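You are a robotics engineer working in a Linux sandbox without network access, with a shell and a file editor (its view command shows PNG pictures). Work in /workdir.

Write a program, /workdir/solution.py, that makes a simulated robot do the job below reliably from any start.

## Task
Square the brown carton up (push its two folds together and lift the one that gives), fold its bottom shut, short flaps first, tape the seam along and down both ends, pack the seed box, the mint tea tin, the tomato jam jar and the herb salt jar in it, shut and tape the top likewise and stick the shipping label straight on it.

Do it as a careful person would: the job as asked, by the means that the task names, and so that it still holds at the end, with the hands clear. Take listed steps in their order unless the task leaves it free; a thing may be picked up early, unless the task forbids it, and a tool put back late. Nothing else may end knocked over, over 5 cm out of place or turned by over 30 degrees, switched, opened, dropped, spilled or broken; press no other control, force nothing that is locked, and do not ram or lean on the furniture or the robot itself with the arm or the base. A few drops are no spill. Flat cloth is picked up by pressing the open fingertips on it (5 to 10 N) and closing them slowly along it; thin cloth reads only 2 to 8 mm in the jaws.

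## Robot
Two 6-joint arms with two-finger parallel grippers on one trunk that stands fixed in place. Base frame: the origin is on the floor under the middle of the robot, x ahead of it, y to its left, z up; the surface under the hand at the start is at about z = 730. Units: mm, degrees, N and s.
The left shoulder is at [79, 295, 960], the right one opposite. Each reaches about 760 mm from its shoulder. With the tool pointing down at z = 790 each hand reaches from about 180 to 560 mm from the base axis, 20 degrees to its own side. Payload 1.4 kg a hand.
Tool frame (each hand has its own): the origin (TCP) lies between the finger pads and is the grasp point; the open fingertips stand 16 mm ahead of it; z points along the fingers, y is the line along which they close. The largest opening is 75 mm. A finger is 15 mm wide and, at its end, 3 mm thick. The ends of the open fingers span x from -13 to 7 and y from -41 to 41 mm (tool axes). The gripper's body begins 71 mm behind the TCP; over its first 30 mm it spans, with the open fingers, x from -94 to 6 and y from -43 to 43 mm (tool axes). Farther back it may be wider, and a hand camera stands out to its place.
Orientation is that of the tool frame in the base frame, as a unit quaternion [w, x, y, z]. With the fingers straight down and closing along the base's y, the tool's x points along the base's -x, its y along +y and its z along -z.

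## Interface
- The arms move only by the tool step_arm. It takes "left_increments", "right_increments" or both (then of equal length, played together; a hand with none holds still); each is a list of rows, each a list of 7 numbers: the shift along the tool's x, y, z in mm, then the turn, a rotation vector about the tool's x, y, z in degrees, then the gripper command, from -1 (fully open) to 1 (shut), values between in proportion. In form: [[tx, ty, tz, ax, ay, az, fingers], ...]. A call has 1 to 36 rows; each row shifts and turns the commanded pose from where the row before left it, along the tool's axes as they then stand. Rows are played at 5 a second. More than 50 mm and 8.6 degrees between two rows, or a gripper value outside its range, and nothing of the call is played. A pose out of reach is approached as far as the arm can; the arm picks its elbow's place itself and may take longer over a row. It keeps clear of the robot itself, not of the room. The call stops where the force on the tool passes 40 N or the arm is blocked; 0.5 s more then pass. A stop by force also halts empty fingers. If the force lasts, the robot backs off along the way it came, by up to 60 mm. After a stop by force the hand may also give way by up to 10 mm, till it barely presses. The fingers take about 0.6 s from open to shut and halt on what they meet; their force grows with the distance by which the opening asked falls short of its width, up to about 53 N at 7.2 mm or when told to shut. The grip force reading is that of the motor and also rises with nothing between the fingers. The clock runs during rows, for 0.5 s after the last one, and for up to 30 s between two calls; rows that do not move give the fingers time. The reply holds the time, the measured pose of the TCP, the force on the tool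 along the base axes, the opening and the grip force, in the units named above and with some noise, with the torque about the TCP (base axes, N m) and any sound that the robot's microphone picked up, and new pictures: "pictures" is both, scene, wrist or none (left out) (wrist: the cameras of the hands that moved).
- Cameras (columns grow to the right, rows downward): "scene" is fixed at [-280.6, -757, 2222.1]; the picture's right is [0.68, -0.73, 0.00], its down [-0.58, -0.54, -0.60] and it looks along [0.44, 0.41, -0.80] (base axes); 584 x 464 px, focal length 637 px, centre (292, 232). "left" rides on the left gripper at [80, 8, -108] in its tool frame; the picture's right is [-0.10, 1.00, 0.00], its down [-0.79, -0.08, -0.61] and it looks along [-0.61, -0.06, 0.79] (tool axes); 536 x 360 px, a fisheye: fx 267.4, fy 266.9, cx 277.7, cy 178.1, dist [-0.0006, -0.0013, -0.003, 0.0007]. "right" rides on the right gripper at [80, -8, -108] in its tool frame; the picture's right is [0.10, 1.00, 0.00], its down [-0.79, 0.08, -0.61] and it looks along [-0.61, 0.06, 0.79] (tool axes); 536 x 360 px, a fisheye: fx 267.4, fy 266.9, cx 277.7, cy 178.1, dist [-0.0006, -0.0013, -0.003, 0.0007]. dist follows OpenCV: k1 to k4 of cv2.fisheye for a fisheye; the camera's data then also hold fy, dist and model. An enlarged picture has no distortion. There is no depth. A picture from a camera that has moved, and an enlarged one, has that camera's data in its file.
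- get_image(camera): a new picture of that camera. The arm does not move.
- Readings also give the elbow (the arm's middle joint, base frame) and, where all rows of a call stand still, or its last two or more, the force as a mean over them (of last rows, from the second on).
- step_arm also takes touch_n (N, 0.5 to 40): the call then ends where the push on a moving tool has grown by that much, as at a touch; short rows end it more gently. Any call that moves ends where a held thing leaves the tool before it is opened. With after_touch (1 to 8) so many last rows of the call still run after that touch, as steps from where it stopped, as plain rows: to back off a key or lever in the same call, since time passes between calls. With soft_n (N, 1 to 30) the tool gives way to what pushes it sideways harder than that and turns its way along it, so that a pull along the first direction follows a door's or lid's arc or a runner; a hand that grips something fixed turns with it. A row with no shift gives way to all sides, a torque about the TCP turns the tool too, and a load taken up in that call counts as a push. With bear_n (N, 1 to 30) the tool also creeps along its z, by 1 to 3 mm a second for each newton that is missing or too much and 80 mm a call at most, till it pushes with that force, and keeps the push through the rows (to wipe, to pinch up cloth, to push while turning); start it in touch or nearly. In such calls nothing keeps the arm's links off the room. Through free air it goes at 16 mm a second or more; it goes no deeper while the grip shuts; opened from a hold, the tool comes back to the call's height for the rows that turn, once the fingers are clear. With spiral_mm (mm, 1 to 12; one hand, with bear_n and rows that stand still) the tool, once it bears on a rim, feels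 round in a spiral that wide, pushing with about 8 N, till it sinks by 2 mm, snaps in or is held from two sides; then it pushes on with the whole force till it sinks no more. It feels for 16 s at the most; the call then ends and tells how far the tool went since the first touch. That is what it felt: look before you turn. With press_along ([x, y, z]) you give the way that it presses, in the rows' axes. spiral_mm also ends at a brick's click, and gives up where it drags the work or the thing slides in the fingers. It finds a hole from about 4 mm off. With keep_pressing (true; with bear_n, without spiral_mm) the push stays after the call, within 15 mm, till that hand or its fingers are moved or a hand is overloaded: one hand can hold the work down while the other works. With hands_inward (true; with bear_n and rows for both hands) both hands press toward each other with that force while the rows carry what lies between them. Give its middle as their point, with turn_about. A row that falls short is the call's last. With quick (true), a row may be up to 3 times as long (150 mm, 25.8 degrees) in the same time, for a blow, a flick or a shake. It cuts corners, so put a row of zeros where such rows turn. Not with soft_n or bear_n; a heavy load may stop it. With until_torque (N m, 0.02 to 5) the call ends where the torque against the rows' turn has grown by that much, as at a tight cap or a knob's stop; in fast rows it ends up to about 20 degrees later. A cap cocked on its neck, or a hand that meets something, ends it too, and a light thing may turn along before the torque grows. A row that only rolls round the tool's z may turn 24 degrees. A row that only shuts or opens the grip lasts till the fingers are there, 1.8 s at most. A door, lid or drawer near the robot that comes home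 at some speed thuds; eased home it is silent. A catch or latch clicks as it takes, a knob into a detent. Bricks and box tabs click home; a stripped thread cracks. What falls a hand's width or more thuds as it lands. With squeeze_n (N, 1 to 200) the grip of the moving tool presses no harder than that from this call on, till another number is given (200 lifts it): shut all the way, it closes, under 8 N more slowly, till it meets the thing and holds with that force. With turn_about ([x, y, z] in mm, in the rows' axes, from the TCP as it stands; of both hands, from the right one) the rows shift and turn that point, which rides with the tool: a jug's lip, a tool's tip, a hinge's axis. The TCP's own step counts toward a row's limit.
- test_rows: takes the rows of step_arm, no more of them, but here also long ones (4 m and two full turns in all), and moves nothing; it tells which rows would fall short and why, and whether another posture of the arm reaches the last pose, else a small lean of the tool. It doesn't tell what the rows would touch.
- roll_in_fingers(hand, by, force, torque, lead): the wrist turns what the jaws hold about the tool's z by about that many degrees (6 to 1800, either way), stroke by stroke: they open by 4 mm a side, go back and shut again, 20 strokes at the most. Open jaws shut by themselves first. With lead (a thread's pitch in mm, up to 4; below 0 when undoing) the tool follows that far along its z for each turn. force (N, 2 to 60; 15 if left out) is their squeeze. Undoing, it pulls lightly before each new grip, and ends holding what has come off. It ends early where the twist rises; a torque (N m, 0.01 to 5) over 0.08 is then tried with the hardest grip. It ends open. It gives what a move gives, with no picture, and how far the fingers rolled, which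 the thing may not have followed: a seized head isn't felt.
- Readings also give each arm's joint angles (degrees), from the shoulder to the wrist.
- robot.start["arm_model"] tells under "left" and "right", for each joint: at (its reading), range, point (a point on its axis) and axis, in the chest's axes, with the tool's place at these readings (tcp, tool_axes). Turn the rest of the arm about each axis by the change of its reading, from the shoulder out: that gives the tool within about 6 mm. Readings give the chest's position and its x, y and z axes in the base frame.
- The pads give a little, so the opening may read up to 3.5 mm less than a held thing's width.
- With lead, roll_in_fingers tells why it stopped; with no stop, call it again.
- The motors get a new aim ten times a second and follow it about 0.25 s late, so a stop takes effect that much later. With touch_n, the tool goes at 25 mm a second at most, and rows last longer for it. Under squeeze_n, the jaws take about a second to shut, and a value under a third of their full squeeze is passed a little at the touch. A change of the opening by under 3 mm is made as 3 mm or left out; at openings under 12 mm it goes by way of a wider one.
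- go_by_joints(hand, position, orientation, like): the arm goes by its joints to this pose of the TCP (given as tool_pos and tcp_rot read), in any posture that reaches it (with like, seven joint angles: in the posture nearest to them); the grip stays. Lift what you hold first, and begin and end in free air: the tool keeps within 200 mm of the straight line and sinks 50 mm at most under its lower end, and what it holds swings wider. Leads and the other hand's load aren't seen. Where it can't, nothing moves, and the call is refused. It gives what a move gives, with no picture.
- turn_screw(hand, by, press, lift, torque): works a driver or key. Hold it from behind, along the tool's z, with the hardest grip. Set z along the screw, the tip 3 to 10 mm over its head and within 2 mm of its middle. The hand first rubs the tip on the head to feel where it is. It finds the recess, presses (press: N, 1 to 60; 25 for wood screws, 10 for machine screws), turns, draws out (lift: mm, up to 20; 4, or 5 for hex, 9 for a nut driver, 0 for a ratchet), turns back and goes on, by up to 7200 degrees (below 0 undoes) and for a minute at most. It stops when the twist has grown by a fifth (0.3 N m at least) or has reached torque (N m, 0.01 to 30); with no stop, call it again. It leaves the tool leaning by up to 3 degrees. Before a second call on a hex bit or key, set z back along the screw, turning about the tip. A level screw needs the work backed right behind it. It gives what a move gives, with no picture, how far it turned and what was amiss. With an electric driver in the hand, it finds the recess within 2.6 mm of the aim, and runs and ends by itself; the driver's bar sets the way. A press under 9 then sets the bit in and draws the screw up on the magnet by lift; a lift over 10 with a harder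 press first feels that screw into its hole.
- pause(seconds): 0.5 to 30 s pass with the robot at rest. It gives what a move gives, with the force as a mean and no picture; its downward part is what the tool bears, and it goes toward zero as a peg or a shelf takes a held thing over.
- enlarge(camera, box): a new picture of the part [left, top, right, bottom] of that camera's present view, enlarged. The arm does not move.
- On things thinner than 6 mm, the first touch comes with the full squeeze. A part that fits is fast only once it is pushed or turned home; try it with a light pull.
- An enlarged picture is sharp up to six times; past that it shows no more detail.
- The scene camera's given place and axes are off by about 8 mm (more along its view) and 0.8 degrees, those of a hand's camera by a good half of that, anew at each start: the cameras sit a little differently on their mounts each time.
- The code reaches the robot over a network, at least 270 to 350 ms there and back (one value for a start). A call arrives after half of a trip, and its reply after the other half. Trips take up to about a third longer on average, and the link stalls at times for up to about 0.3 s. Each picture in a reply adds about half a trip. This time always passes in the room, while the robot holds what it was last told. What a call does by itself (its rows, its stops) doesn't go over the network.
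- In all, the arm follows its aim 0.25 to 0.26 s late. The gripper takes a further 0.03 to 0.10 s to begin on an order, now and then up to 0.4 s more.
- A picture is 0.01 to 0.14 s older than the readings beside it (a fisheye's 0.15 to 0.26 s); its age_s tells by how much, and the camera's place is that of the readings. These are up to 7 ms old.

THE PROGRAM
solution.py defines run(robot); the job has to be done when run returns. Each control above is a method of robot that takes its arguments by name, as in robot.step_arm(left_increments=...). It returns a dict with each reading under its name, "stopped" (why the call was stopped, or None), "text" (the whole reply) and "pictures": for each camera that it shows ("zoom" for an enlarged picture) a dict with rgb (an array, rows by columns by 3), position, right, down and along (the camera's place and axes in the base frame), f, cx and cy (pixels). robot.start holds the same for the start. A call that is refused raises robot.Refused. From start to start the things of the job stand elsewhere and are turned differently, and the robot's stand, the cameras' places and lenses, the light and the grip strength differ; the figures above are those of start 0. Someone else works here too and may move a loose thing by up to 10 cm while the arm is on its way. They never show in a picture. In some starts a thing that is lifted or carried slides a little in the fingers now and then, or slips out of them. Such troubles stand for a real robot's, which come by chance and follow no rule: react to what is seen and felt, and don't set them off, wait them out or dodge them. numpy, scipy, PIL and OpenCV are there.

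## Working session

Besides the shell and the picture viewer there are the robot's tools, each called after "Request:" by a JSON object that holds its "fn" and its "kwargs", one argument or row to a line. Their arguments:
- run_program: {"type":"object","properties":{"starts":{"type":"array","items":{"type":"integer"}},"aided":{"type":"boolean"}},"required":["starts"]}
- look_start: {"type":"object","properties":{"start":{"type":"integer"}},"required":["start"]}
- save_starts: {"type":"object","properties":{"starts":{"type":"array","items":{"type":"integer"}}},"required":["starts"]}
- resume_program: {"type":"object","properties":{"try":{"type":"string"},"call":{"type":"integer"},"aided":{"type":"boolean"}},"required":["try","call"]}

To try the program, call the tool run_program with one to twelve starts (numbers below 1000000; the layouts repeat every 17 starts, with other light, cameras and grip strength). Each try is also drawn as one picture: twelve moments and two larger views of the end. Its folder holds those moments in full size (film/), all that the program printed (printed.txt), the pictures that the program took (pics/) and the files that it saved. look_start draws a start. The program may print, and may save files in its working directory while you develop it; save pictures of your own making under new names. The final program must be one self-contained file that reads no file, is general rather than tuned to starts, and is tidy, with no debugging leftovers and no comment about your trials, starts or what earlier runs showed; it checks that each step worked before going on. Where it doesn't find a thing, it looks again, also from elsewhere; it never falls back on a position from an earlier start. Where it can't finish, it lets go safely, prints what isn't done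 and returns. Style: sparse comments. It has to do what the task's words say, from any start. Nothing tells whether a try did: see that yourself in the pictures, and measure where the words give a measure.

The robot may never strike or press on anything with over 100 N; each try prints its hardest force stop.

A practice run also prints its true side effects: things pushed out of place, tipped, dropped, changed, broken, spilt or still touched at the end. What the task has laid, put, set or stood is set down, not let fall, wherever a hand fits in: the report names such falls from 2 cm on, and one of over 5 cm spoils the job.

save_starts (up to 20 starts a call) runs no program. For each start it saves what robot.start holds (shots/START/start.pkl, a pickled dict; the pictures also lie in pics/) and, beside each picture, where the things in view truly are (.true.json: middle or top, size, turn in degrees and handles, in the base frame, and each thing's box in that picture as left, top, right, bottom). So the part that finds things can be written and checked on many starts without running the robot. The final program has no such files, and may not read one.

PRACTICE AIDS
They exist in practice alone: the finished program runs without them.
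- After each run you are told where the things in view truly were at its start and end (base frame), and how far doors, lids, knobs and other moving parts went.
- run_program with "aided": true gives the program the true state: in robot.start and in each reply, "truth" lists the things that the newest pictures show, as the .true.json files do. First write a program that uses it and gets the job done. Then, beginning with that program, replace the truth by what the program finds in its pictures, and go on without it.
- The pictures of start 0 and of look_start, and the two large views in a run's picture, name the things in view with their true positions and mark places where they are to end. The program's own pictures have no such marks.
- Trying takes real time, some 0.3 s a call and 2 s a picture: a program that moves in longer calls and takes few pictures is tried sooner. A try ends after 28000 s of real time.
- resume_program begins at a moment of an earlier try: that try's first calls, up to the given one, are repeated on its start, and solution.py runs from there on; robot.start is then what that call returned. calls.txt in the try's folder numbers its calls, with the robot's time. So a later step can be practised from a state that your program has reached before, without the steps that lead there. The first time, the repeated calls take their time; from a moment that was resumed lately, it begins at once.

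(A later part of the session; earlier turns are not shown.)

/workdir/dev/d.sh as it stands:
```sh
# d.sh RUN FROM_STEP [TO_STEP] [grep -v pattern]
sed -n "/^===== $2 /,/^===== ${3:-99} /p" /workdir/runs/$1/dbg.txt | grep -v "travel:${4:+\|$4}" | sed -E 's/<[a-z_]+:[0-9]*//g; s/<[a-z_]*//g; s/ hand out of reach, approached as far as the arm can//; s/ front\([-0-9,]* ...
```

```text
truly, parts that move: brown carton front bottom flap turns from 90 (shut) to 0 (open) degrees: 0 at the start, -0.2 to 90.3 on the way, 90 at the end; brown carton left bottom flap turns from 90 (shut) to 0 (open) degrees: 0 at the start, 0 to 109.9 on the way, 89.7 at the end; brown carton back bottom flap turns from 90 (shut) to 0 (open) degrees: 0 at the start, -16.5 to 90.3 on the way, 90 at the end; brown carton right bottom flap turns from 90 (shut) to 0 (open) degrees: -0 at the start, -0 to 109.7 on the way, 89.7 at the end; brown carton left wall turns from 90 (shut) to 0 (open) degrees: 2 at the start, 2 to 135 on the way, 92.2 at the end; brown carton back wall turns from 90 (shut) to 0 (open) degrees: 178 at the start, 45 to 178 on the way, 87.8 at the end; brown carton right wall turns from 90 (shut) to 0 (open) degrees: 2 at the start, 2 to 135 on the way, 92.2 at the end; brown carton left top flap turns from 90 (shut) to 0 (open) degrees: 0 at the start, 0 to 97.1 on the way, 89.8 at the end
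0:0 1:145 2:229 3:283 4:450 5:643 6:723 7:1026 8:1176 9:1337 10:1361 END
t1470 real 3433 cpu 160

start 32: the program ran to its end; ended at 1569 s after 481 calls; force stops 0; side effects: none; picture: runs/073_start32/film.png
truly, at the start (base frame, mm): brown carton middle [397.0, -143.0, 732.0], turned -57.0 degrees; seed box middle [391.0, 76.0, 745.0], turned 82.0 degrees; brown carton inside top [360.0, -168.0, 813.0], turned -57.0 degrees; mint tea tin middle [397.0, 258.0, 762.0], turned 37.0 degrees; tomato jam jar middle [311.0, 126.0, 761.0], turned -21.0 degrees; herb salt jar middle [379.0, 349.0, 759.0], turned 39.0 degrees; shipping label middle [582.0, 162.0, 805.0], turned -95.0 degrees; brown carton left bottom flap middle [305.0, -161.0, 738.0], turned to 0.0 degrees (shut 90.0, open 0.0); brown carton left wall middle [378.0, -114.0, 738.0], turned to 2.0 degrees (shut 90.0, open 0.0); brown carton front bottom flap middle [320.0, -193.0, 732.0], turned to 0.0 degrees (shut 90.0, open 0.0); brown carton left top flap middle [451.0, -66.0, 738.0], turned to 0.0 degrees (shut 90.0, open 0.0); brown carton front top flap middle [474.0, -94.0, 732.0], turned to 0.0 degrees (shut 90.0, open 0.0); brown carton back bottom flap middle [407.0, -327.0, 741.0], turned to 0.0 degrees (shut 90.0, open 0.0); brown carton back wall middle [484.0, -278.0, 741.0], turned to 178.0 degrees (shut 90.0, open 0.0); brown carton right bottom flap middle [430.0, -355.0, 735.0], turned to -0.0 degrees (shut 90.0, open 0.0); brown carton back top flap middle [561.0, -228.0, 741.0], turned to 0.0 degrees (shut 90.0, open 0.0)
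truly, at the end (base frame, mm): brown carton middle [502.0, -111.0, 782.0], turned -57.0 degrees; shipping label middle [408.0, -179.0, 836.0], turned -146.0 degrees; brown carton back top flap middle [399.0, -179.0, 833.0], turned to 89.8 degrees (shut 90.0, open 0.0); brown carton right top flap middle [475.0, -220.0, 829.0], turned to 89.7 degrees (shut 90.0, open 0.0); brown carton back wall middle [365.0, -201.0, 782.0], turned to 90.3 degrees (shut 90.0, open 0.0); brown carton right wall middle [497.0, -254.0, 782.0], turned to 89.7 degrees (shut 90.0, open 0.0); brown carton front top flap middle [468.0, -133.0, 833.0], turned to 90.0 degrees (shut 90.0, open 0.0); brown carton left top flap middle [392.0, -92.0, 829.0], turned to 89.7 degrees (shut 90.0, open 0.0); brown carton back bottom flap middle [399.0, -179.0, 732.0], turned to 90.0 degrees (shut 90.0, open 0.0); red tape gun middle [504.0, -470.0, 759.0], turned -4.0 degrees; brown carton left wall middle [370.0, -58.0, 782.0], turned to 89.7 degrees (shut 90.0, open 0.0); wooden tray middle [430.0, 596.0, 747.0], turned -90.0 degrees
truly, parts that move: brown carton left bottom flap turns from 90 (shut) to 0 (open) degrees: 0 at the start, 0 to 108.1 on the way, 89.7 at the end; brown carton left wall turns from 90 (shut) to 0 (open) degrees: 2 at the start, 2 to 135 on the way, 89.7 at the end; brown carton front bottom flap turns from 90 (shut) to 0 (open) degrees: 0 at the start, 0 to 90.3 on the way, 90 at the end; brown carton left top flap turns from 90 (shut) to 0 (open) degrees: 0 at the start, 0 to 97.3 on the way, 89.7 at the end; brown carton front top flap turns from 90 (shut) to 0 (open) degrees: 0 at the start, -9.1 to 90.1 on the way, 90 at the end; brown carton back bottom flap turns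 from 90 (shut) to 0 (open) degrees: 0 at the start, -18.2 to 90.3 on the way, 90 at the end; brown carton back wall turns from 90 (shut) to 0 (open) degrees: 178 at the start, 45 to 178 on the way, 90.3 at the end; brown carton right bottom flap turns from 90 (shut) to 0 (open) degrees: -0 at the start, -0 to 109.9 on the way, 89.7 at the end
0:0 1:217 2:336 3:388 4:517 5:711 6:793 7:1116 8:1273 9:1436 10:1460 END
t1569 real 3840 cpu 173

start 87: the program ran to its end; ended at 1508 s after 537 calls; force stops 0; side effects: none; picture: runs/073_start87/film.png
truly, at the start (base frame, mm): brown carton middle [514.0, -158.0, 732.0], turned -96.0 degrees; seed box middle [716.0, -10.0, 745.0], turned 98.0 degrees; brown carton inside top [470.0, -154.0, 813.0], turned -96.0 degrees; mint tea tin middle [402.0, 155.0, 762.0], turned 0.0 degrees; tomato jam jar middle [510.0, 41.0, 761.0], turned 177.0 degrees; herb salt jar middle [521.0, 170.0, 759.0], turned 111.0 degrees; shipping label middle [698.0, 140.0, 805.0], turned -116.0 degrees; brown carton front bottom flap middle [423.0, -149.0, 732.0], turned to 0.0 degrees (shut 90.0, open 0.0); brown carton left bottom flap middle [431.0, -114.0, 738.0], turned to 0.0 degrees (shut 90.0, open 0.0); brown carton back bottom flap middle [407.0, -308.0, 741.0], turned to 0.0 degrees (shut 90.0, open 0.0); brown carton right bottom flap middle [408.0, -343.0, 735.0], turned to -0.0 degrees (shut 90.0, open 0.0); wooden tray middle [530.0, 546.0, 747.0], turned -90.0 degrees; brown carton left wall middle [518.0, -123.0, 738.0], turned to 2.0 degrees (shut 90.0, open 0.0); brown carton back wall middle [498.0, -317.0, 741.0], turned to 178.0 degrees (shut 90.0, open 0.0); brown carton left top flap middle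 [605.0, -132.0, 738.0], turned to 0.0 degrees (shut 90.0, open 0.0); brown carton front top flap middle [605.0, -167.0, 732.0], turned to 0.0 degrees (shut 90.0, open 0.0)
truly, at the end (base frame, mm): brown carton middle [548.0, -166.0, 782.0], turned -83.0 degrees; seed box middle [507.0, -172.0, 771.0], turned 31.0 degrees; tomato jam jar middle [477.0, -246.0, 768.0], turned -165.0 degrees; herb salt jar middle [448.0, 314.0, 759.0], turned 76.0 degrees; shipping label middle [698.0, 140.0, 805.0], turned -116.0 degrees; brown carton back top flap middle [385.0, -188.0, 874.0], turned to -1.4 degrees (shut 90.0, open 0.0); brown carton right top flap middle [482.0, -294.0, 870.0], turned to -0.6 degrees (shut 90.0, open 0.0); brown carton back wall middle [386.0, -188.0, 782.0], turned to 90.3 degrees (shut 90.0, open 0.0); brown carton right wall middle [482.0, -293.0, 782.0], turned to 89.7 degrees (shut 90.0, open 0.0); brown carton front top flap middle [549.0, -166.0, 874.0], turned to -1.4 degrees (shut 90.0, open 0.0); red tape gun middle [493.0, -449.0, 759.0], turned 78.0 degrees; brown carton left top flap middle [452.0, -61.0, 870.0], turned to 0.0 degrees (shut 90.0, open 0.0); brown carton right bottom flap middle [477.0, -253.0, 735.0], turned to 89.7 degrees (shut 90.0, open 0.0); brown carton back bottom flap middle [426.0, -183.0, 732.0], turned to 90.0 degrees (shut 90.0, open 0.0); brown carton front bottom flap middle [508.0, -172.0, 732.0], turned to 90.0 degrees (shut 90.0, open 0.0); brown carton left wall middle [452.0, -61.0, 782.0], turned to 89.7 degrees (shut 90.0, open 0.0)
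truly, parts that move: brown carton front bottom flap turns from 90 (shut) to 0 (open) degrees: 0 at the start, -0.9 to 90.3 on the way, 90 at the end; brown carton left bottom flap turns from 90 (shut) to 0 (open) degrees: 0 at the start, 0 to 106.4 on the way, 89.7 at the end; brown carton back bottom flap turns from 90 (shut) to 0 (open) degrees: 0 at the start, -17.6 to 90.3 on the way, 90 at the end; brown carton right bottom flap turns from 90 (shut) to 0 (open) degrees: -0 at the start, -0 to 110.8 on the way, 89.7 at the end; brown carton left wall turns from 90 (shut) to 0 (open) degrees: 2 at the start, 2 to 135 on the way, 89.7 at the end; brown carton back wall turns from 90 (shut) to 0 (open) degrees: 178 at the start, 45 to 178 on the way, 90.3 at the end; brown carton left top flap turns from 90 (shut) to 0 (open) degrees: 0 at the start, 0 to 0 on the way, 0 at the end; brown carton front top flap turns from 90 (shut) to 0 (open) degrees: 0 at the start, -9.4 to 1.4 on the way, -1.4 at the end
0:0 1:164 2:274 3:327 4:482 5:686 6:763 eback (most recent call last):
  File "solution.py", line 2395, in develop
    step()
    ~~~~^^
  File "solution.py", line 1935, in fill
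    self.pack()
    ~~~~~~~~~^^
  File "solution.py", line 1658, in pack
    self.bring(name, choose)
    ~~~~~~~~~~^^^^^^^^^^^^^^
  File "solution.py", line 1572, in bring
    raise Trouble(f'the {name} could not be moved')
<run_path>.Trouble: the herb salt jar could not be moved

t1508 real 3456 cpu 247

start 90: the program ran to its end; ended at 1573 s after 487 calls; force stops 0; side effects: none; picture: runs/073_start90/film.png
truly, at the start (base frame, mm): brown carton middle [510.0, -87.0, 732.0], turned -90.0 degrees; seed box middle [560.0, 273.0, 745.0], turned 175.0 degrees; brown carton inside top [465.0, -87.0, 813.0], turned -90.0 degrees; mint tea tin middle [405.0, 245.0, 762.0], turned 32.0 degrees; tomato jam jar middle [416.0, 142.0, 761.0], turned -158.0 degrees; herb salt jar middle [670.0, 65.0, 759.0], turned -66.0 degrees; shipping label middle [645.0, 178.0, 805.0], turned -90.0 degrees; brown carton front bottom flap middle [419.0, -87.0, 732.0], turned to 0.0 degrees (shut 90.0, open 0.0); brown carton left bottom flap middle [423.0, -52.0, 738.0], turned to 0.0 degrees (shut 90.0, open 0.0); brown carton back bottom flap middle [419.0, -247.0, 741.0], turned to 0.0 degrees (shut 90.0, open 0.0); brown carton left wall middle [510.0, -52.0, 738.0], turned to 2.0 degrees (shut 90.0, open 0.0); brown carton back wall middle [510.0, -247.0, 741.0], turned to 178.0 degrees (shut 90.0, open 0.0); brown carton left top flap middle [597.0, -52.0, 738.0], turned to 0.0 degrees (shut 90.0, open 0.0); brown carton front top flap middle [601.0, -87.0, 732.0], turned to 0.0 degrees (shut 90.0, open 0.0); wooden tray middle [530.0, 596.0, 747.0], turned -90.0 degrees; brown carton back top flap middle [601.0, -247.0, 741.0], turned to 0.0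 degrees (shut 90.0, open 0.0)
truly, at the end (base frame, mm): brown carton middle [540.0, -90.0, 782.0], turned -54.0 degrees; seed box middle [509.0, -108.0, 752.0], turned 119.0 degrees; shipping label middle [444.0, -166.0, 835.0], turned -145.0 degrees; brown carton back top flap middle [441.0, -163.0, 833.0], turned to 90.0 degrees (shut 90.0, open 0.0); brown carton back wall middle [408.0, -188.0, 782.0], turned to 90.2 degrees (shut 90.0, open 0.0); brown carton right top flap middle [519.0, -200.0, 829.0], turned to 89.8 degrees (shut 90.0, open 0.0); brown carton left top flap middle [429.0, -78.0, 829.0], turned to 89.8 degrees (shut 90.0, open 0.0); brown carton right wall middle [543.0, -233.0, 782.0], turned to 89.8 degrees (shut 90.0, open 0.0); brown carton front top flap middle [507.0, -115.0, 833.0], turned to 90.1 degrees (shut 90.0, open 0.0); brown carton left wall middle [405.0, -45.0, 782.0], turned to 89.8 degrees (shut 90.0, open 0.0); red tape gun middle [545.0, -500.0, 759.0], turned 6.0 degrees
truly, parts that move: brown carton front bottom flap turns from 90 (shut) to 0 (open) degrees: 0 at the start, -0.9 to 90.3 on the way, 90 at the end; brown carton left bottom flap turns from 90 (shut) to 0 (open) degrees: 0 at the start, 0 to 111.7 on the way, 89.7 at the end; brown carton back bottom flap turns from 90 (shut) to 0 (open) degrees: 0 at the start, -18.6 to 90.3 on the way, 90 at the end; brown carton left wall turns from 90 (shut) to 0 (open) degrees: 2 at the start, 2 to 135 on the way, 89.8 at the end; brown carton back wall turns from 90 (shut) to 0 (open) degrees: 178 at the start, 45 to 178 on the way, 90.2 at the end; brown carton left top flap turns from 90 (shut) to 0 (open) degrees: 0 at the start, 0 to 99.4 on the way,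 89.8 at the end; brown carton front top flap turns from 90 (shut) to 0 (open) degrees: 0 at the start, -10 to 90.3 on the way, 90.1 at the end; brown carton back top flap turns from 90 (shut) to 0 (open) degrees: 0 at the start, -8.9 to 90.3 on the way, 90 at the end
0:0 1:150 2:232 3:291 4:459 5:660 6:715 7:1108 8:1263 9:1437 10:1462 END
t1573 real 3712 cpu 167

start 79: the program ran to its end; ended at 1611 s after 508 calls; force stops 1, the hardest at 40 N; side effects: none; picture: runs/073_start79/film.png
truly, at the start (base frame, mm): brown carton middle [510.0, -87.0, 732.0], turned -90.0 degrees; seed box middle [680.0, 35.0, 745.0], turned 98.0 degrees; brown carton inside top [465.0, -87.0, 813.0], turned -90.0 degrees; mint tea tin middle [482.0, 286.0, 762.0], turned 114.0 degrees; tomato jam jar middle [384.0, 95.0, 761.0], turned -162.0 degrees; herb salt jar middle [561.0, 230.0, 759.0], turned 112.0 degrees; shipping label middle [645.0, 178.0, 805.0], turned -90.0 degrees; brown carton front bottom flap middle [419.0, -87.0, 732.0], turned to 0.0 degrees (shut 90.0, open 0.0); brown carton left bottom flap middle [423.0, -52.0, 738.0], turned to 0.0 degrees (shut 90.0, open 0.0); brown carton back bottom flap middle [419.0, -247.0, 741.0], turned to 0.0 degrees (shut 90.0, open 0.0); brown carton left wall middle [510.0, -52.0, 738.0], turned to 2.0 degrees (shut 90.0, open 0.0); brown carton back wall middle [510.0, -247.0, 741.0], turned to 178.0 degrees (shut 90.0, open 0.0); brown carton left top flap middle [597.0, -52.0, 738.0], turned to 0.0 degrees (shut 90.0, open 0.0); brown carton front top flap middle [601.0, -87.0, 732.0], turned to 0.0 degrees (shut 90.0, open 0.0); wooden tray middle [530.0, 596.0, 747.0], turned -90.0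 degrees; brown carton back top flap middle [601.0, -247.0, 741.0], turned to 0.0 degrees (shut 90.0, open 0.0)
truly, at the end (base frame, mm): brown carton middle [549.0, -103.0, 782.0], turned -52.0 degrees; shipping label middle [468.0, -185.0, 835.0], turned -139.0 degrees; brown carton back top flap middle [452.0, -179.0, 833.0], turned to 90.1 degrees (shut 90.0, open 0.0); brown carton back wall middle [420.0, -204.0, 782.0], turned to 90.0 degrees (shut 90.0, open 0.0); brown carton right top flap middle [531.0, -214.0, 829.0], turned to 89.8 degrees (shut 90.0, open 0.0); brown carton left top flap middle [438.0, -93.0, 829.0], turned to 89.8 degrees (shut 90.0, open 0.0); brown carton front top flap middle [517.0, -128.0, 833.0], turned to 90.1 degrees (shut 90.0, open 0.0); brown carton right wall middle [556.0, -246.0, 782.0], turned to 90.0 degrees (shut 90.0, open 0.0); brown carton left wall middle [413.0, -61.0, 782.0], turned to 90.0 degrees (shut 90.0, open 0.0); red tape gun middle [539.0, -499.0, 759.0], turned 4.0 degrees
truly, parts that move: brown carton front bottom flap turns from 90 (shut) to 0 (open) degrees: 0 at the start, -1.5 to 90.3 on the way, 90 at the end; brown carton left bottom flap turns from 90 (shut) to 0 (open) degrees: 0 at the start, 0 to 111 on the way, 89.7 at the end; brown carton back bottom flap turns from 90 (shut) to 0 (open) degrees: 0 at the start, -9.1 to 90.3 on the way, 90 at the end; brown carton left wall turns from 90 (shut) to 0 (open) degrees: 2 at the start, 2 to 135 on the way, 90 at the end; brown carton back wall turns from 90 (shut) to 0 (open) degrees: 178 at the start, 45 to 178 on the way, 90 at the end; brown carton left top flap turns from 90 (shut) to 0 (open) degrees: 0 at the start, 0 to 98.8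 on the way, 89.8 at the end; brown carton front top flap turns from 90 (shut) to 0 (open) degrees: 0 at the start, -10.2 to 90.3 on the way, 90.1 at the end; brown carton back top flap turns from 90 (shut) to 0 (open) degrees: 0 at the start, -10.2 to 90.3 on the way, 90.1 at the end
0:0 1:150 2:231 3:292 4:420 5:616 6:669 herb salt jar: stopped in row 6 (left hand): the held thing left the tool; the commanded pose is now the measured one
7:1146 8:1293 9:1462 10:1487 Mishap: stopped in row 3 (left hand): the force on the tool passed its limit at 40 N (the readings are from after the stop); the commanded pose is now the measured one
END
t1611 real 3783 cpu 181

start 76: the program ran to its end; ended at 1600 s after 519 calls; force stops 0; side effects: none; picture: runs/073_start76/film.png
truly, at the start (base frame, mm): brown carton middle [460.0, -137.0, 732.0], turned -90.0 degrees; seed box middle [498.0, 88.0, 745.0], turned 154.0 degrees; brown carton inside top [415.0, -137.0, 813.0], turned -90.0 degrees; mint tea tin middle [384.0, 212.0, 762.0], turned -20.0 degrees; tomato jam jar middle [361.0, 18.0, 761.0], turned 155.0 degrees; herb salt jar middle [469.0, 184.0, 759.0], turned -72.0 degrees; shipping label middle [595.0, 128.0, 805.0], turned -90.0 degrees; brown carton left bottom flap middle [373.0, -102.0, 738.0], turned to 0.0 degrees (shut 90.0, open 0.0); brown carton front bottom flap middle [369.0, -137.0, 732.0], turned to 0.0 degrees (shut 90.0, open 0.0); brown carton back bottom flap middle [369.0, -297.0, 741.0], turned to 0.0 degrees (shut 90.0, open 0.0); brown carton left wall middle [460.0, -102.0, 738.0], turned to 2.0 degrees (shut 90.0, open 0.0); wooden tray middle [480.0, 546.0, 747.0], turned -90.0 degrees; brown carton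 back wall middle [460.0, -297.0, 741.0], turned to 178.0 degrees (shut 90.0, open 0.0); brown carton left top flap middle [547.0, -102.0, 738.0], turned to 0.0 degrees (shut 90.0, open 0.0); brown carton front top flap middle [551.0, -137.0, 732.0], turned to 0.0 degrees (shut 90.0, open 0.0); brown carton back top flap middle [551.0, -297.0, 741.0], turned to 0.0 degrees (shut 90.0, open 0.0)
truly, at the end (base frame, mm): brown carton middle [511.0, -101.0, 782.0], turned -49.0 degrees; shipping label middle [420.0, -184.0, 835.0], turned -140.0 degrees; brown carton back top flap middle [415.0, -178.0, 833.0], turned to 90.1 degrees (shut 90.0, open 0.0); brown carton back wall middle [384.0, -204.0, 782.0], turned to 88.4 degrees (shut 90.0, open 0.0); brown carton right top flap middle [498.0, -210.0, 829.0], turned to 89.8 degrees (shut 90.0, open 0.0); brown carton left top flap middle [397.0, -95.0, 829.0], turned to 89.8 degrees (shut 90.0, open 0.0); brown carton front top flap middle [480.0, -127.0, 833.0], turned to 90.1 degrees (shut 90.0, open 0.0); brown carton right wall middle [523.0, -241.0, 782.0], turned to 91.6 degrees (shut 90.0, open 0.0); brown carton left wall middle [371.0, -64.0, 782.0], turned to 91.6 degrees (shut 90.0, open 0.0); wooden tray middle [480.0, 546.0, 747.0], turned -90.0 degrees; brown carton left bottom flap middle [397.0, -95.0, 735.0], turned to 89.7 degrees (shut 90.0, open 0.0); red tape gun middle [493.0, -551.0, 759.0], turned 8.0 degrees
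truly, parts that move: brown carton left bottom flap turns from 90 (shut) to 0 (open) degrees: 0 at the start, 0 to 111.6 on the way, 89.7 at the end; brown carton front bottom flap turns from 90 (shut) to 0 (open) degrees: 0 at the start, -1.3 to 90.3 on the way, 90 at the end; brown carton back bottom flap turns from 90 (shut) to 0 (open) degrees: 0 at the start, -16.6 to 90.3 on the way, 90 at the end; brown carton left wall turns from 90 (shut) to 0 (open) degrees: 2 at the start, 2 to 135 on the way, 91.6 at the end; brown carton back wall turns from 90 (shut) to 0 (open) degrees: 178 at the start, 45 to 178 on the way, 88.4 at the end; brown carton left top flap turns from 90 (shut) to 0 (open) degrees: 0 at the start, 0 to 101.5 on the way, 89.8 at the end; brown carton front top flap turns from 90 (shut) to 0 (open) degrees: 0 at the start, -10.1 to 90.3 on the way, 90.1 at the end; brown carton back top flap turns from 90 (shut) to 0 (open) degrees: 0 at the start, -9.8 to 90.3 on the way, 90.1 at the end
0:0 1:209 2:287 3:336 4:497 5:691 6:770 7:1130 8:1280 9:1445 10:1469 END
t1600 real 3729 cpu 166

start 98: the program ran to its end; ended at 1658 s after 537 calls; force stops 0; side effects: none; picture: runs/073_start98/film.png
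truly, at the start (base frame, mm): brown carton middle [255.0, -105.0, 732.0], turned -61.0 degrees; seed box middle [259.0, 257.0, 745.0], turned -159.0 degrees; brown carton inside top [216.0, -127.0, 813.0], turned -61.0 degrees; mint tea tin middle [321.0, 99.0, 762.0], turned -31.0 degrees; tomato jam jar middle [213.0, 96.0, 761.0], turned -127.0 degrees; herb salt jar middle [389.0, 279.0, 759.0], turned 81.0 degrees; shipping label middle [452.0, 114.0, 805.0], turned -80.0 degrees; brown carton left top flap middle [315.0, -32.0, 738.0], turned to 0.0 degrees (shut 90.0, open 0.0); brown carton front top flap middle [335.0, -61.0, 732.0], turned to 0.0 degrees (shut 90.0, open 0.0); brown carton left wall middle [238.0, -74.0, 738.0], turned to 2.0 degrees (shut 90.0, open 0.0); brown carton back top flap middle [413.0, -201.0, 741.0], turned to 0.0 degrees (shut 90.0, open 0.0); brown carton back wall middle [333.0, -245.0, 741.0], turned to 178.0 degrees (shut 90.0, open 0.0); brown carton left bottom flap middle [162.0, -117.0, 738.0], turned to 0.0 degrees (shut 90.0, open 0.0); brown carton front bottom flap middle [175.0, -149.0, 732.0], turned to 0.0 degrees (shut 90.0, open 0.0); label feeder middle [478.0, 118.0, 767.0], turned -80.0 degrees; brown carton back bottom flap middle [253.0, -289.0, 741.0], turned to 0.0 degrees (shut 90.0, open 0.0)
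truly, at the end (base frame, mm): brown carton middle [485.0, -131.0, 782.0], turned -58.0 degrees; shipping label middle [385.0, -193.0, 835.0], turned -148.0 degrees; brown carton back top flap middle [379.0, -192.0, 833.0], turned to 90.1 degrees (shut 90.0, open 0.0); brown carton right top flap middle [456.0, -236.0, 829.0], turned to 89.8 degrees (shut 90.0, open 0.0); brown carton back wall middle [344.0, -214.0, 782.0], turned to 88.5 degrees (shut 90.0, open 0.0); brown carton front top flap middle [451.0, -152.0, 833.0], turned to 90.1 degrees (shut 90.0, open 0.0); brown carton right wall middle [476.0, -271.0, 782.0], turned to 91.5 degrees (shut 90.0, open 0.0); brown carton left top flap middle [373.0, -108.0, 829.0], turned to 89.8 degrees (shut 90.0, open 0.0); red tape gun middle [354.0, -523.0, 759.0], turned 22.0 degrees; brown carton back bottom flap middle [379.0, -192.0, 732.0], turned to 90.0 degrees (shut 90.0, open 0.0); wooden tray middle [330.0, 546.0, 747.0], turned -90.0 degrees; brown carton left wall middle [353.0, -73.0, 782.0], turned to 91.5 degrees (shut 90.0, open 0.0); label feeder middle [478.0, 119.0, 767.0], turned -80.0 degrees
truly, parts that move: brown carton left top flap turns from 90 (shut) to 0 (open) degrees: 0 at the start, 0 to 99.8 on the way, 89.8 at the end; brown carton front top flap turns from 90 (shut) to 0 (open) degrees: 0 at the start, -10.1 to 90.3 on the way, 90.1 at the end; brown carton left wall turns from 90 (shut) to 0 (open) degrees: 2 at the start, 2 to 135 on the way, 91.5 at the end; brown carton back top flap turns from 90 (shut) to 0 (open) degrees: 0 at the start, -9.9 to 90.3 on the way, 90.1 at the end; brown carton back wall turns from 90 (shut) to 0 (open) degrees: 178 at the start, 45 to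 178 on the way, 88.5 at the end; brown carton left bottom flap turns from 90 (shut) to 0 (open) degrees: 0 at the start, 0 to 111.9 on the way, 89.7 at the end; brown carton front bottom flap turns from 90 (shut) to 0 (open) degrees: 0 at the start, -1.3 to 90.3 on the way, 90 at the end; brown carton back bottom flap turns from 90 (shut) to 0 (open) degrees: 0 at the start, -17.2 to 90.3 on the way, 90 at the end
0:0 1:166 2:290 3:340 4:470 5:634 6:713 tomato jam jar: stopped in row 6 (left hand): the held thing left the tool; the commanded pose is now the measured one
7:1231 8:1389 9:1557 10:1557 END
t1658 real 3956 cpu 228
```

```bash
cd /workdir && cat runs/073_start78/printed.txt | head -50; cat runs/073_start78/calls.txt | cut -c1-250; cat runs/073_start78/dbg.txt | cut -c1-200; sed -n 1,200p src/k_job.py
```

```text
0:0 ^^^^^^^^^^^^^^^^^^^^^^^^^^^^^^^^^^
  File "solution.py", line 2339, in wrapped
    try: r = f(*a, **k)
             ~^^^^^^^^^
  File "solution.py", line 360, in play
    raise (Slipped if 'left the tool' in stopped else Trouble)(stopped)
<run_path>.Trouble: stopped in row 6 (right hand): the force on the tool passed its limit at 50 N (the readings are from after the stop); the commanded pose is now the measured one

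t27 real 69 cpu 4
1 3.8 s step_arm
2 7.4 s step_arm
3 7.8 s get_image
4 11.2 s step_arm
5 11.5 s get_image
6 14.3 s step_arm
7 14.7 s get_image
8 18.6 s step_arm
9 19.0 s get_image
10 21.4 s step_arm
11 22.5 s go_by_joints
12 23.6 s go_by_joints
13 27.2 s step_arm
===== 0 find the things and make room call 0
  1 t4 travel:461<park:923<survey:1016<get_ready:2191 L(291,352,1030) f(-0,0,-1) w75 
  2 t7 travel:461<look:962<survey:1017<get_ready:2191 R(207,-437,936) f(2,-0,1) w75 
  4 t11 travel:461<look:962<survey:1017<get_ready:2191 R(247,-203,904) f(-1,-0,-0) w75 
  6 t14 travel:461<look:962<survey:1017<get_ready:2191 R(325,-181,933) f(-2,-1,-1) w75 
  8 t19 travel:461<look:962<survey:1017<get_ready:2191 R(249,-281,913) f(0,-0,1) w75 
ANCHOR left True
ANCHOR right True
!! stopped in row 6 (right hand): the force on the tool passed its limit at 50 N (the readings are from after the stop); the commanded pose is now the measured one
  12 t24 travel:461<look:962<survey:1017<get_ready:2191 R(239,-294,923) f(-0,3,1) w75 
Traceback (most recent call last):
  File "solution.py", line 2395, in develop
    step()
    ~~~~^^
  File "solution.py", line 2191, in get_ready
    self.survey()
    ~~~~~~~~~~~^^
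  File "solution.py", line 1017, in survey
    views += self.look(hand, rim, 6, (250, 400), 0.5)
             ~~~~~~~~~^^^^^^^^^^^^^^^^^^^^^^^^^^^^^^^
  File "solution.py", line 962, in look
    self.travel(hand, arm.true(here), hold=2)
    ~~~~~~~~~~~^^^^^^^^^^^^^^^^^^^^^^^^^^^^^^
  File "solution.py", line 461, in travel
    self.play({hand: path + path[-1:] * hold}, insist=insist)
    ~~~~~~~~~^^^^^^^^^^^^^^^^^^^^^^^^^^^^^^^^^^^^^^^^^^^^^^^^
  File "solution.py", line 2339, in wrapped
    try: r = f(*a, **k)
             ~^^^^^^^^^
  File "solution.py", line 360, in play
    raise (Slipped if 'left the tool' in stopped else Trouble)(stopped)
<run_path>.Trouble: stopped in row 6 (right hand): the force on the tool passed its limit at 50 N (the readings are from after the stop); the commanded pose is now the measured one

  13 t27 travel:461<park:923<attempt:1675<let_go:2256 R(294,-351,1029) f(-0,-0,-2) w75 
# ---------------------------------------------------------------- the label, and the whole job

LABEL_ARC = ((18, 55), (9, 35), (3, 15), (0, 2))


def label_pin(F, up, azimuth, force=0):
    return touch(F, (42, 0, up), pointing(azimuth, 20), vec(7, 0, 16), (0, 0, -force))


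class Job(Taping):
    def __init__(self, robot):
        super().__init__(robot)
        self.packed = set()

    def get_ready(self):
        self.survey()
        self.box, self.gun_home = np.r_[self.known['carton'].place, 2], self.known['gun'].place
        self.clear_room()

    def take_label(self, tilt, shy):
        """Pinch the label's free end, staying short by shy mm, and lift it; True if it has left the feeder."""
        for _ in range(3):
            old = self.known['label']
            self.travel('left', label_pinch(frame(*old.place, TABLE + 75), tilt, -60, 60), 30, hold=2)
            views = [self.view('left')]
            found = fit(at(LABEL), old.place, views, (15, 15, 12), (18, 8, 3), 6, 'dark')
            if found.quality > 0.5 and found.points > 20 and distance(found.values, old.place) < 25:
                break
            self.seek('label', self.look('left', around(old.place, 140, 35) + 75 * Z, 2))
        F = frame(*found.values, TABLE + 75)
        self.move(left=label_pinch(F, tilt, -35, 10), hold=1)
        self.move(left=label_pinch(F, tilt, -shy, 5 + 0.8 * shy), mm=8, hold=2)
        self.jaws('left', 20, 12, 0, squeeze_n=200)
        self.move(left=label_pinch(F, tilt, -shy, 40), mm=5)
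        self.move(left=label_pinch(F, tilt, 0, 125), mm=10, hold=1)
        bed = apply(F, grid((10, 25, 40), (-20, 0, 20), [0]))
        return not np.nan_to_num(share(self.glance(bed, ()), 'dark', bed), nan=1).mean() < 0.15

    def lay_label(self, P, tilt):
        azimuth = self.option(Reach('right', lambda _, a: [label_pin(P, 50, a), label_pin(P, 0, a, 8)], (120, 90, 150, 60)), None)
        self.move(left=label_pinch(P, tilt, 18, 100), hold=3)
        self.move(left=[label_pinch(P, tilt, *k) for k in LABEL_ARC], mm=4, hold=2)
        self.travel('right', label_pin(P, 50, azimuth), 0)
        self.move(right=[label_pin(P, 0, azimuth), label_pin(P, 0, azimuth, 10)], mm=8, hold=1)
        self.move(left=label_pinch(P, tilt, 0, 7), hold=3, openings={'left': [10]})
        self.move(left=label_pinch(P, tilt, -25, 8), mm=4, hold=1)
        self.move(left=label_pinch(P, tilt, -45, 40), mm=8)
        self.move(right=label_pin(P, 70, azimuth), mm=12)
        self.park('right')
        self.move(left=label_press(P, -48, 25), openings={'left': [50]})
        for x in (-48, -20, 10, 45):
            self.move(left=[label_press(P, x, 12), label_press(P, x, 0), label_press(P, x, 0, 8), label_press(P, x, 0), label_press(P, x, 12)], mm=6)
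        self.rise('left')

    def stick_label(self):
        F = frame(*self.known['label'].place, TABLE + 75)
        taking = Reach('left', lambda F, tilt: [label_pinch(F, tilt, -35, 5), label_pinch(F, tilt)], opening=30)
        self.settle(LABELLING._replace(free=self.filled_by(taking, F, 63)), leeway=1)
        self.park('right')
        side, tilt = self.option(SEATING, self.crease_frame())
        shy = 2
        for _ in range(4):
            taken = self.attempt(self.take_label, tilt, shy)
            if taken:
                break
            shy += 4 if taken is None else -3
        else:
            raise Trouble('the label does not come off its feeder')
        P = label_seat(self.crease_frame(), side)
        self.attempt(self.lay_label, P, tilt)
        self.park(*SIDE, clear_of=corners_of(self.things['carton']))
        face = lambda v: placed(LABEL, frame(*v, P[2, 3] - 75))
        views = self.glance(corners_of(face(planar(P)))) + self.look('left', corners_of(face(planar(P))))
        found = fit(face, planar(P), views, (15, 15, 12), (18, 8, 3), 6, 'card tape')
        if found.quality < 0.4 or abs(wrap(found.values[2] - planar(P)[2])) > 10:
            raise Trouble('the label does not lie straight')

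    def let_go(self):
        for action in (self.return_gun, partial(self.park, 'left'), partial(self.park, 'right')):
            with suppress(Trouble):
                self.attempt(action)

    def steps(self):
        return [
            ('find the things and make room', self.get_ready),
            ('square the carton up', self.square_up),
            ('stand it bottom up', self.stand_up),
            ('fold the bottom shut', self.fold_shut),
            ('tape the bottom', self.tape),
            ('turn the carton upright', self.turn_over),
            ('pack the items', self.fill),
            ('fold the top shut', self.fold_shut),
            ('tape the top', self.tape),
            ('put the tape gun back', partial(self.with_gun, self.gun_back_home)),
            ('stick the label on', self.stick_label),
        ]


def run(robot):
    job = Job(robot)
    steps = job.steps()
    try:
        while steps:
            steps[0][1]()
            del steps[0]
    except Exception as trouble:
        print(f'Stopped: {trouble}. Not done: {", ".join(what for what, _ in steps)}.')
    job.let_go()
```

```bash
cd /workdir && W=170 sh dev/d.sh 073_start74 4 5 'zzzz' | head -120
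```

```text
===== 4 tape the bottom call 158
place_for (485,-120,41)
  162 t529 hold_sides:1871 L(451,14,877) f(-2,2,1) w0 R(442,-227,876) f(2,-1,0) w0 
  163 t531 hold_sides:1872 L(450,10,879) f(-1,9,-0) w0 R(442,-222,878) f(1,-9,-1) w0 
  164 t536 carry:1886 L(409,-28,880) f(-5,5,2) w0 R(566,-202,879) f(4,-6,1) w0 
  165 t538 carry:1887 L(389,-1,882) f(2,-2,-1) w0 R(591,-234,885) f(-5,2,0) w0 
    fit (485,-121,41,91,35,87,51,87) q0.82 n216 [0.6 0.9 0.4 0.7 2.7 2.8 0.8 2.8] 2
    fit (485,-121,41,90,26,87,51,87) q0.71 n186 [0.6 0.9 0.5 0.7 4.3 2.8 0.9 2.8] 2
    fit (445,-112,-1,82,37,87,44,87) q0.10 n28 [1.7 4.  1.3 3.6 5.5 2.8 2.2 2.8] 2
BOX (485,-121,41,91,35,87,51,87) true 
place_for (485,-121,41)
NOTE gun (557,-457,-4) 0.58 (0,0,10) None
  173 t559 take_gun:1986 R(485,-469,739) f(-0,0,1) w60 
  174 t562 take_gun:1987 R(484,-469,739) f(1,-0,2) w22 
TAKE True (0,180,0) (0, array([[   0.8,   -0.6,    0. ,  522. ],
       [   0.6,    0.8,    0. , -471.9],
       [   0. ,    0. ,    1. ,  730. ],
       [   0. ,    0. ,    0. ,    1. ]]))
  175 t563 rise:403 R(482,-469,751) f(5,-2,-5) w22 
  176 t566 lay_gun:1999 R(475,-529,750) f(6,-3,-5) w22 
  177 t568 lay_gun:2000 R(480,-531,741) f(-1,0,-2) w22 
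  178 t569 lay_gun:2003 R(480,-530,739) f(-5,2,2) w22 
  179 t572 lay_gun:2004 R(480,-530,740) f(-1,1,-0) w55 
NOTE gun (522,-472,40) 1.00 (0,0,10) None
  180 t574 lay_gun:2007 R(480,-531,824) f(0,-2,-1) w55 
NOTE gun (523,-470,41) 0.53 (0,0,10) None
ANCHOR right False
ANCHOR right True
  190 t606 take_gun:1986 R(497,-500,770) f(-3,2,0) w60 
  191 t610 take_gun:1987 R(502,-499,774) f(-1,0,2) w0 
  192 t612 attempt:1682 R(501,-499,774) f(1,-1,-0) w22 
  193 t614 attempt:1685 R(494,-499,869) f(3,-3,-0) w22 
  194 t616 look_for_gun:2017 R(493,-499,868) f(1,0,0) w60 
  195 t618 rise:403 R(495,-499,899) f(0,1,-1) w60 
NOTE gun (522,-476,43) 0.53 (0,0,10) None
NOTE gun (524,-474,42) 0.55 (0,0,10) None
ANCHOR right True
  211 t670 take_gun:1986 R(542,-508,770) f(-3,6,26) w60 
  212 t674 take_gun:1987 R(504,-519,740) f(0,1,15) w0 
  213 t675 attempt:1682 R(503,-519,739) f(-0,0,0) w22 
  214 t678 attempt:1685 R(502,-520,834) f(-0,0,-1) w22 
  215 t679 look_for_gun:2017 R(501,-518,834) f(-0,-0,-1) w60 
  216 t681 rise:403 R(502,-518,900) f(0,0,-2) w60 
NOTE gun (574,-511,31) 0.55 (0,0,10) None
NOTE gun (573,-513,31) 0.43 (0,0,10) None
  227 t710 take_gun:1986 R(528,-561,743) f(-3,2,1) w60 
  228 t714 take_gun:1987 R(530,-563,743) f(1,-1,2) w22 
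TAKE True (0,156,0) (0, array([[   0.7,   -0.7,    0. ,  550. ],
       [   0.7,    0.7,    0. , -469.9],
       [   0. ,    0. ,    1. ,  730. ],
       [   0. ,    0. ,    0. ,    1. ]]))
  229 t715 rise:403 R(529,-562,757) f(1,-1,-6) w22 
  230 t717 lay_gun:1999 R(518,-529,753) f(-0,0,-5) w22 
  231 t719 lay_gun:2000 R(524,-526,745) f(2,-4,3) w22 
  232 t720 lay_gun:2003 R(522,-527,744) f(-3,2,4) w22 
  233 t722 lay_gun:2004 R(519,-529,742) f(-1,-0,1) w55 
NOTE gun (550,-470,48) 1.00 (0,0,10) None
  234 t724 lay_gun:2007 R(497,-557,819) f(1,0,-1) w55 
NOTE gun (553,-466,49) 0.46 (0,0,10) None
ANCHOR right True
  243 t756 take_gun:1986 R(536,-486,766) f(-6,3,27) w59 
  244 t759 take_gun:1987 R(563,-506,766) f(-2,2,26) w0 
  245 t761 attempt:1682 R(566,-503,773) f(-4,2,3) w22 
  246 t763 attempt:1685 R(561,-508,868) f(-0,0,-0) w22 
  247 t765 look_for_gun:2017 R(558,-506,868) f(4,-2,-0) w60 
  248 t766 rise:403 R(558,-506,898) f(2,-2,0) w60 
NOTE gun (579,-483,51) 0.60 (0,0,10) None
NOTE gun (580,-483,51) 0.52 (0,0,10) None
  263 t815 take_gun:1986 R(554,-547,744) f(-4,2,1) w57 
  264 t818 take_gun:1987 R(554,-546,747) f(-4,2,5) w22 
TAKE True (0,168,0) (-12, array([[   0.7,   -0.7,    0. ,  550. ],
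       [   0.7,    0.7,    0. , -469.9],
       [   0. ,    0. ,    1. ,  730. ],
       [   0. ,    0. ,    0. ,    1. ]]))
ANCHOR left True
ANCHOR right True
!! stopped in row 7 (right hand): the held thing left the tool; the commanded pose is now the measured one
  267 t824 rise:403 R(560,-543,803) f(-1,0,-0) w0 
  268 t825 attempt:1682 R(559,-540,801) f(1,-1,-1) w22 
  269 t828 attempt:1685 R(548,-544,894) f(3,-0,-0) w22 
  270 t829 look_for_gun:2017 R(542,-541,893) f(5,-2,0) w60 
  271 t830 rise:403 R(544,-543,914) f(-4,3,-2) w60 
NOTE gun (584,-501,50) 0.53 (0,0,10) None
NOTE gun (582,-503,49) 0.46 (0,0,10) None
  282 t860 take_gun:1986 R(556,-565,746) f(-5,2,1) w57 
  283 t862 take_gun:1987 R(555,-564,749) f(-2,1,6) w22 
TAKE True (0,168,0) (-12, array([[   0.7,   -0.7,    0. ,  550. ],
       [   0.7,    0.7,    0. , -469.9],
       [   0. ,    0. ,    1. ,  730. ],
       [   0. ,    0. ,    0. ,    1. ]]))
  284 t865 rise:403 R(554,-564,797) f(1,-0,-6) w22 
  286 t868 lay_gun:1999 R(518,-532,755) f(-1,0,-3) w22 
  287 t870 lay_gun:2000 R(518,-530,745) f(3,-2,6) w22 
  288 t871 lay_gun:2003 R(517,-530,745) f(-5,2,6) w22 
  289 t874 lay_gun:2004 R(517,-531,746) f(-1,1,0) w55 
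NOTE gun (550,-470,48) 1.00 (0,0,10) None
  290 t876 lay_gun:2007 R(507,-545,824) f(0,1,-1) w55 
NOTE gun (548,-471,48) 0.47 (0,0,10) None
ANCHOR right True
  299 t905 take_gun:1986 R(538,-505,763) f(-6,4,28) w59 
  300 t908 take_gun:1987 R(559,-518,766) f(-3,1,26) w0 
  301 t910 attempt:1682 R(569,-525,773) f(-1,-1,2) w22 
  302 t912 attempt:1685 R(563,-526,866) f(-0,-0,-1) w22 
  303 t914 look_for_gun:2017 R(561,-525,867) f(-0,1,-1) w60 
  304 t915 rise:403 R(562,-525,902) f(-2,2,0) w60 
NOTE gun (575,-485,52) 0.56 (0,0,10) None
NOTE gun (576,-486,52) 0.42 (0,0,10) None
  315 t944 take_gun:1986 R(552,-551,745) f(-5,2,0) w57 
  316 t948 take_gun:1987 R(551,-550,748) f(-1,0,5) w22 
TAKE True (0,168,0) (-12, array([[   0.7,   -0.7,    0. ,  550. ],
       [   0.7,    0.7,    0. , -469.9],
       [   0. ,    0. ,    1. ,  730. ],
       [   0. ,    0. ,    0. ,    1. ]]))
  317 t950 rise:403 R(551,-549,796) f(0,-0,-6) w22 
  319 t954 lay_gun:1999 R(519,-532,755) f(-0,1,-3) w22 
  320 t956 lay_gun:2000 R(519,-530,745) f(4,-2,5) w22 
  321 t957 lay_gun:2003 R(518,-531,744) f(-3,2,8) w22 
  322 t960 lay_gun:2004 R(518,-531,746) f(-1,1,0) w55 
NOTE gun (550,-470,48) 1.00 (0,0,10) None
  323 t962 lay_gun:2007 R(507,-544,823) f(0,0,-1) w55 
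```

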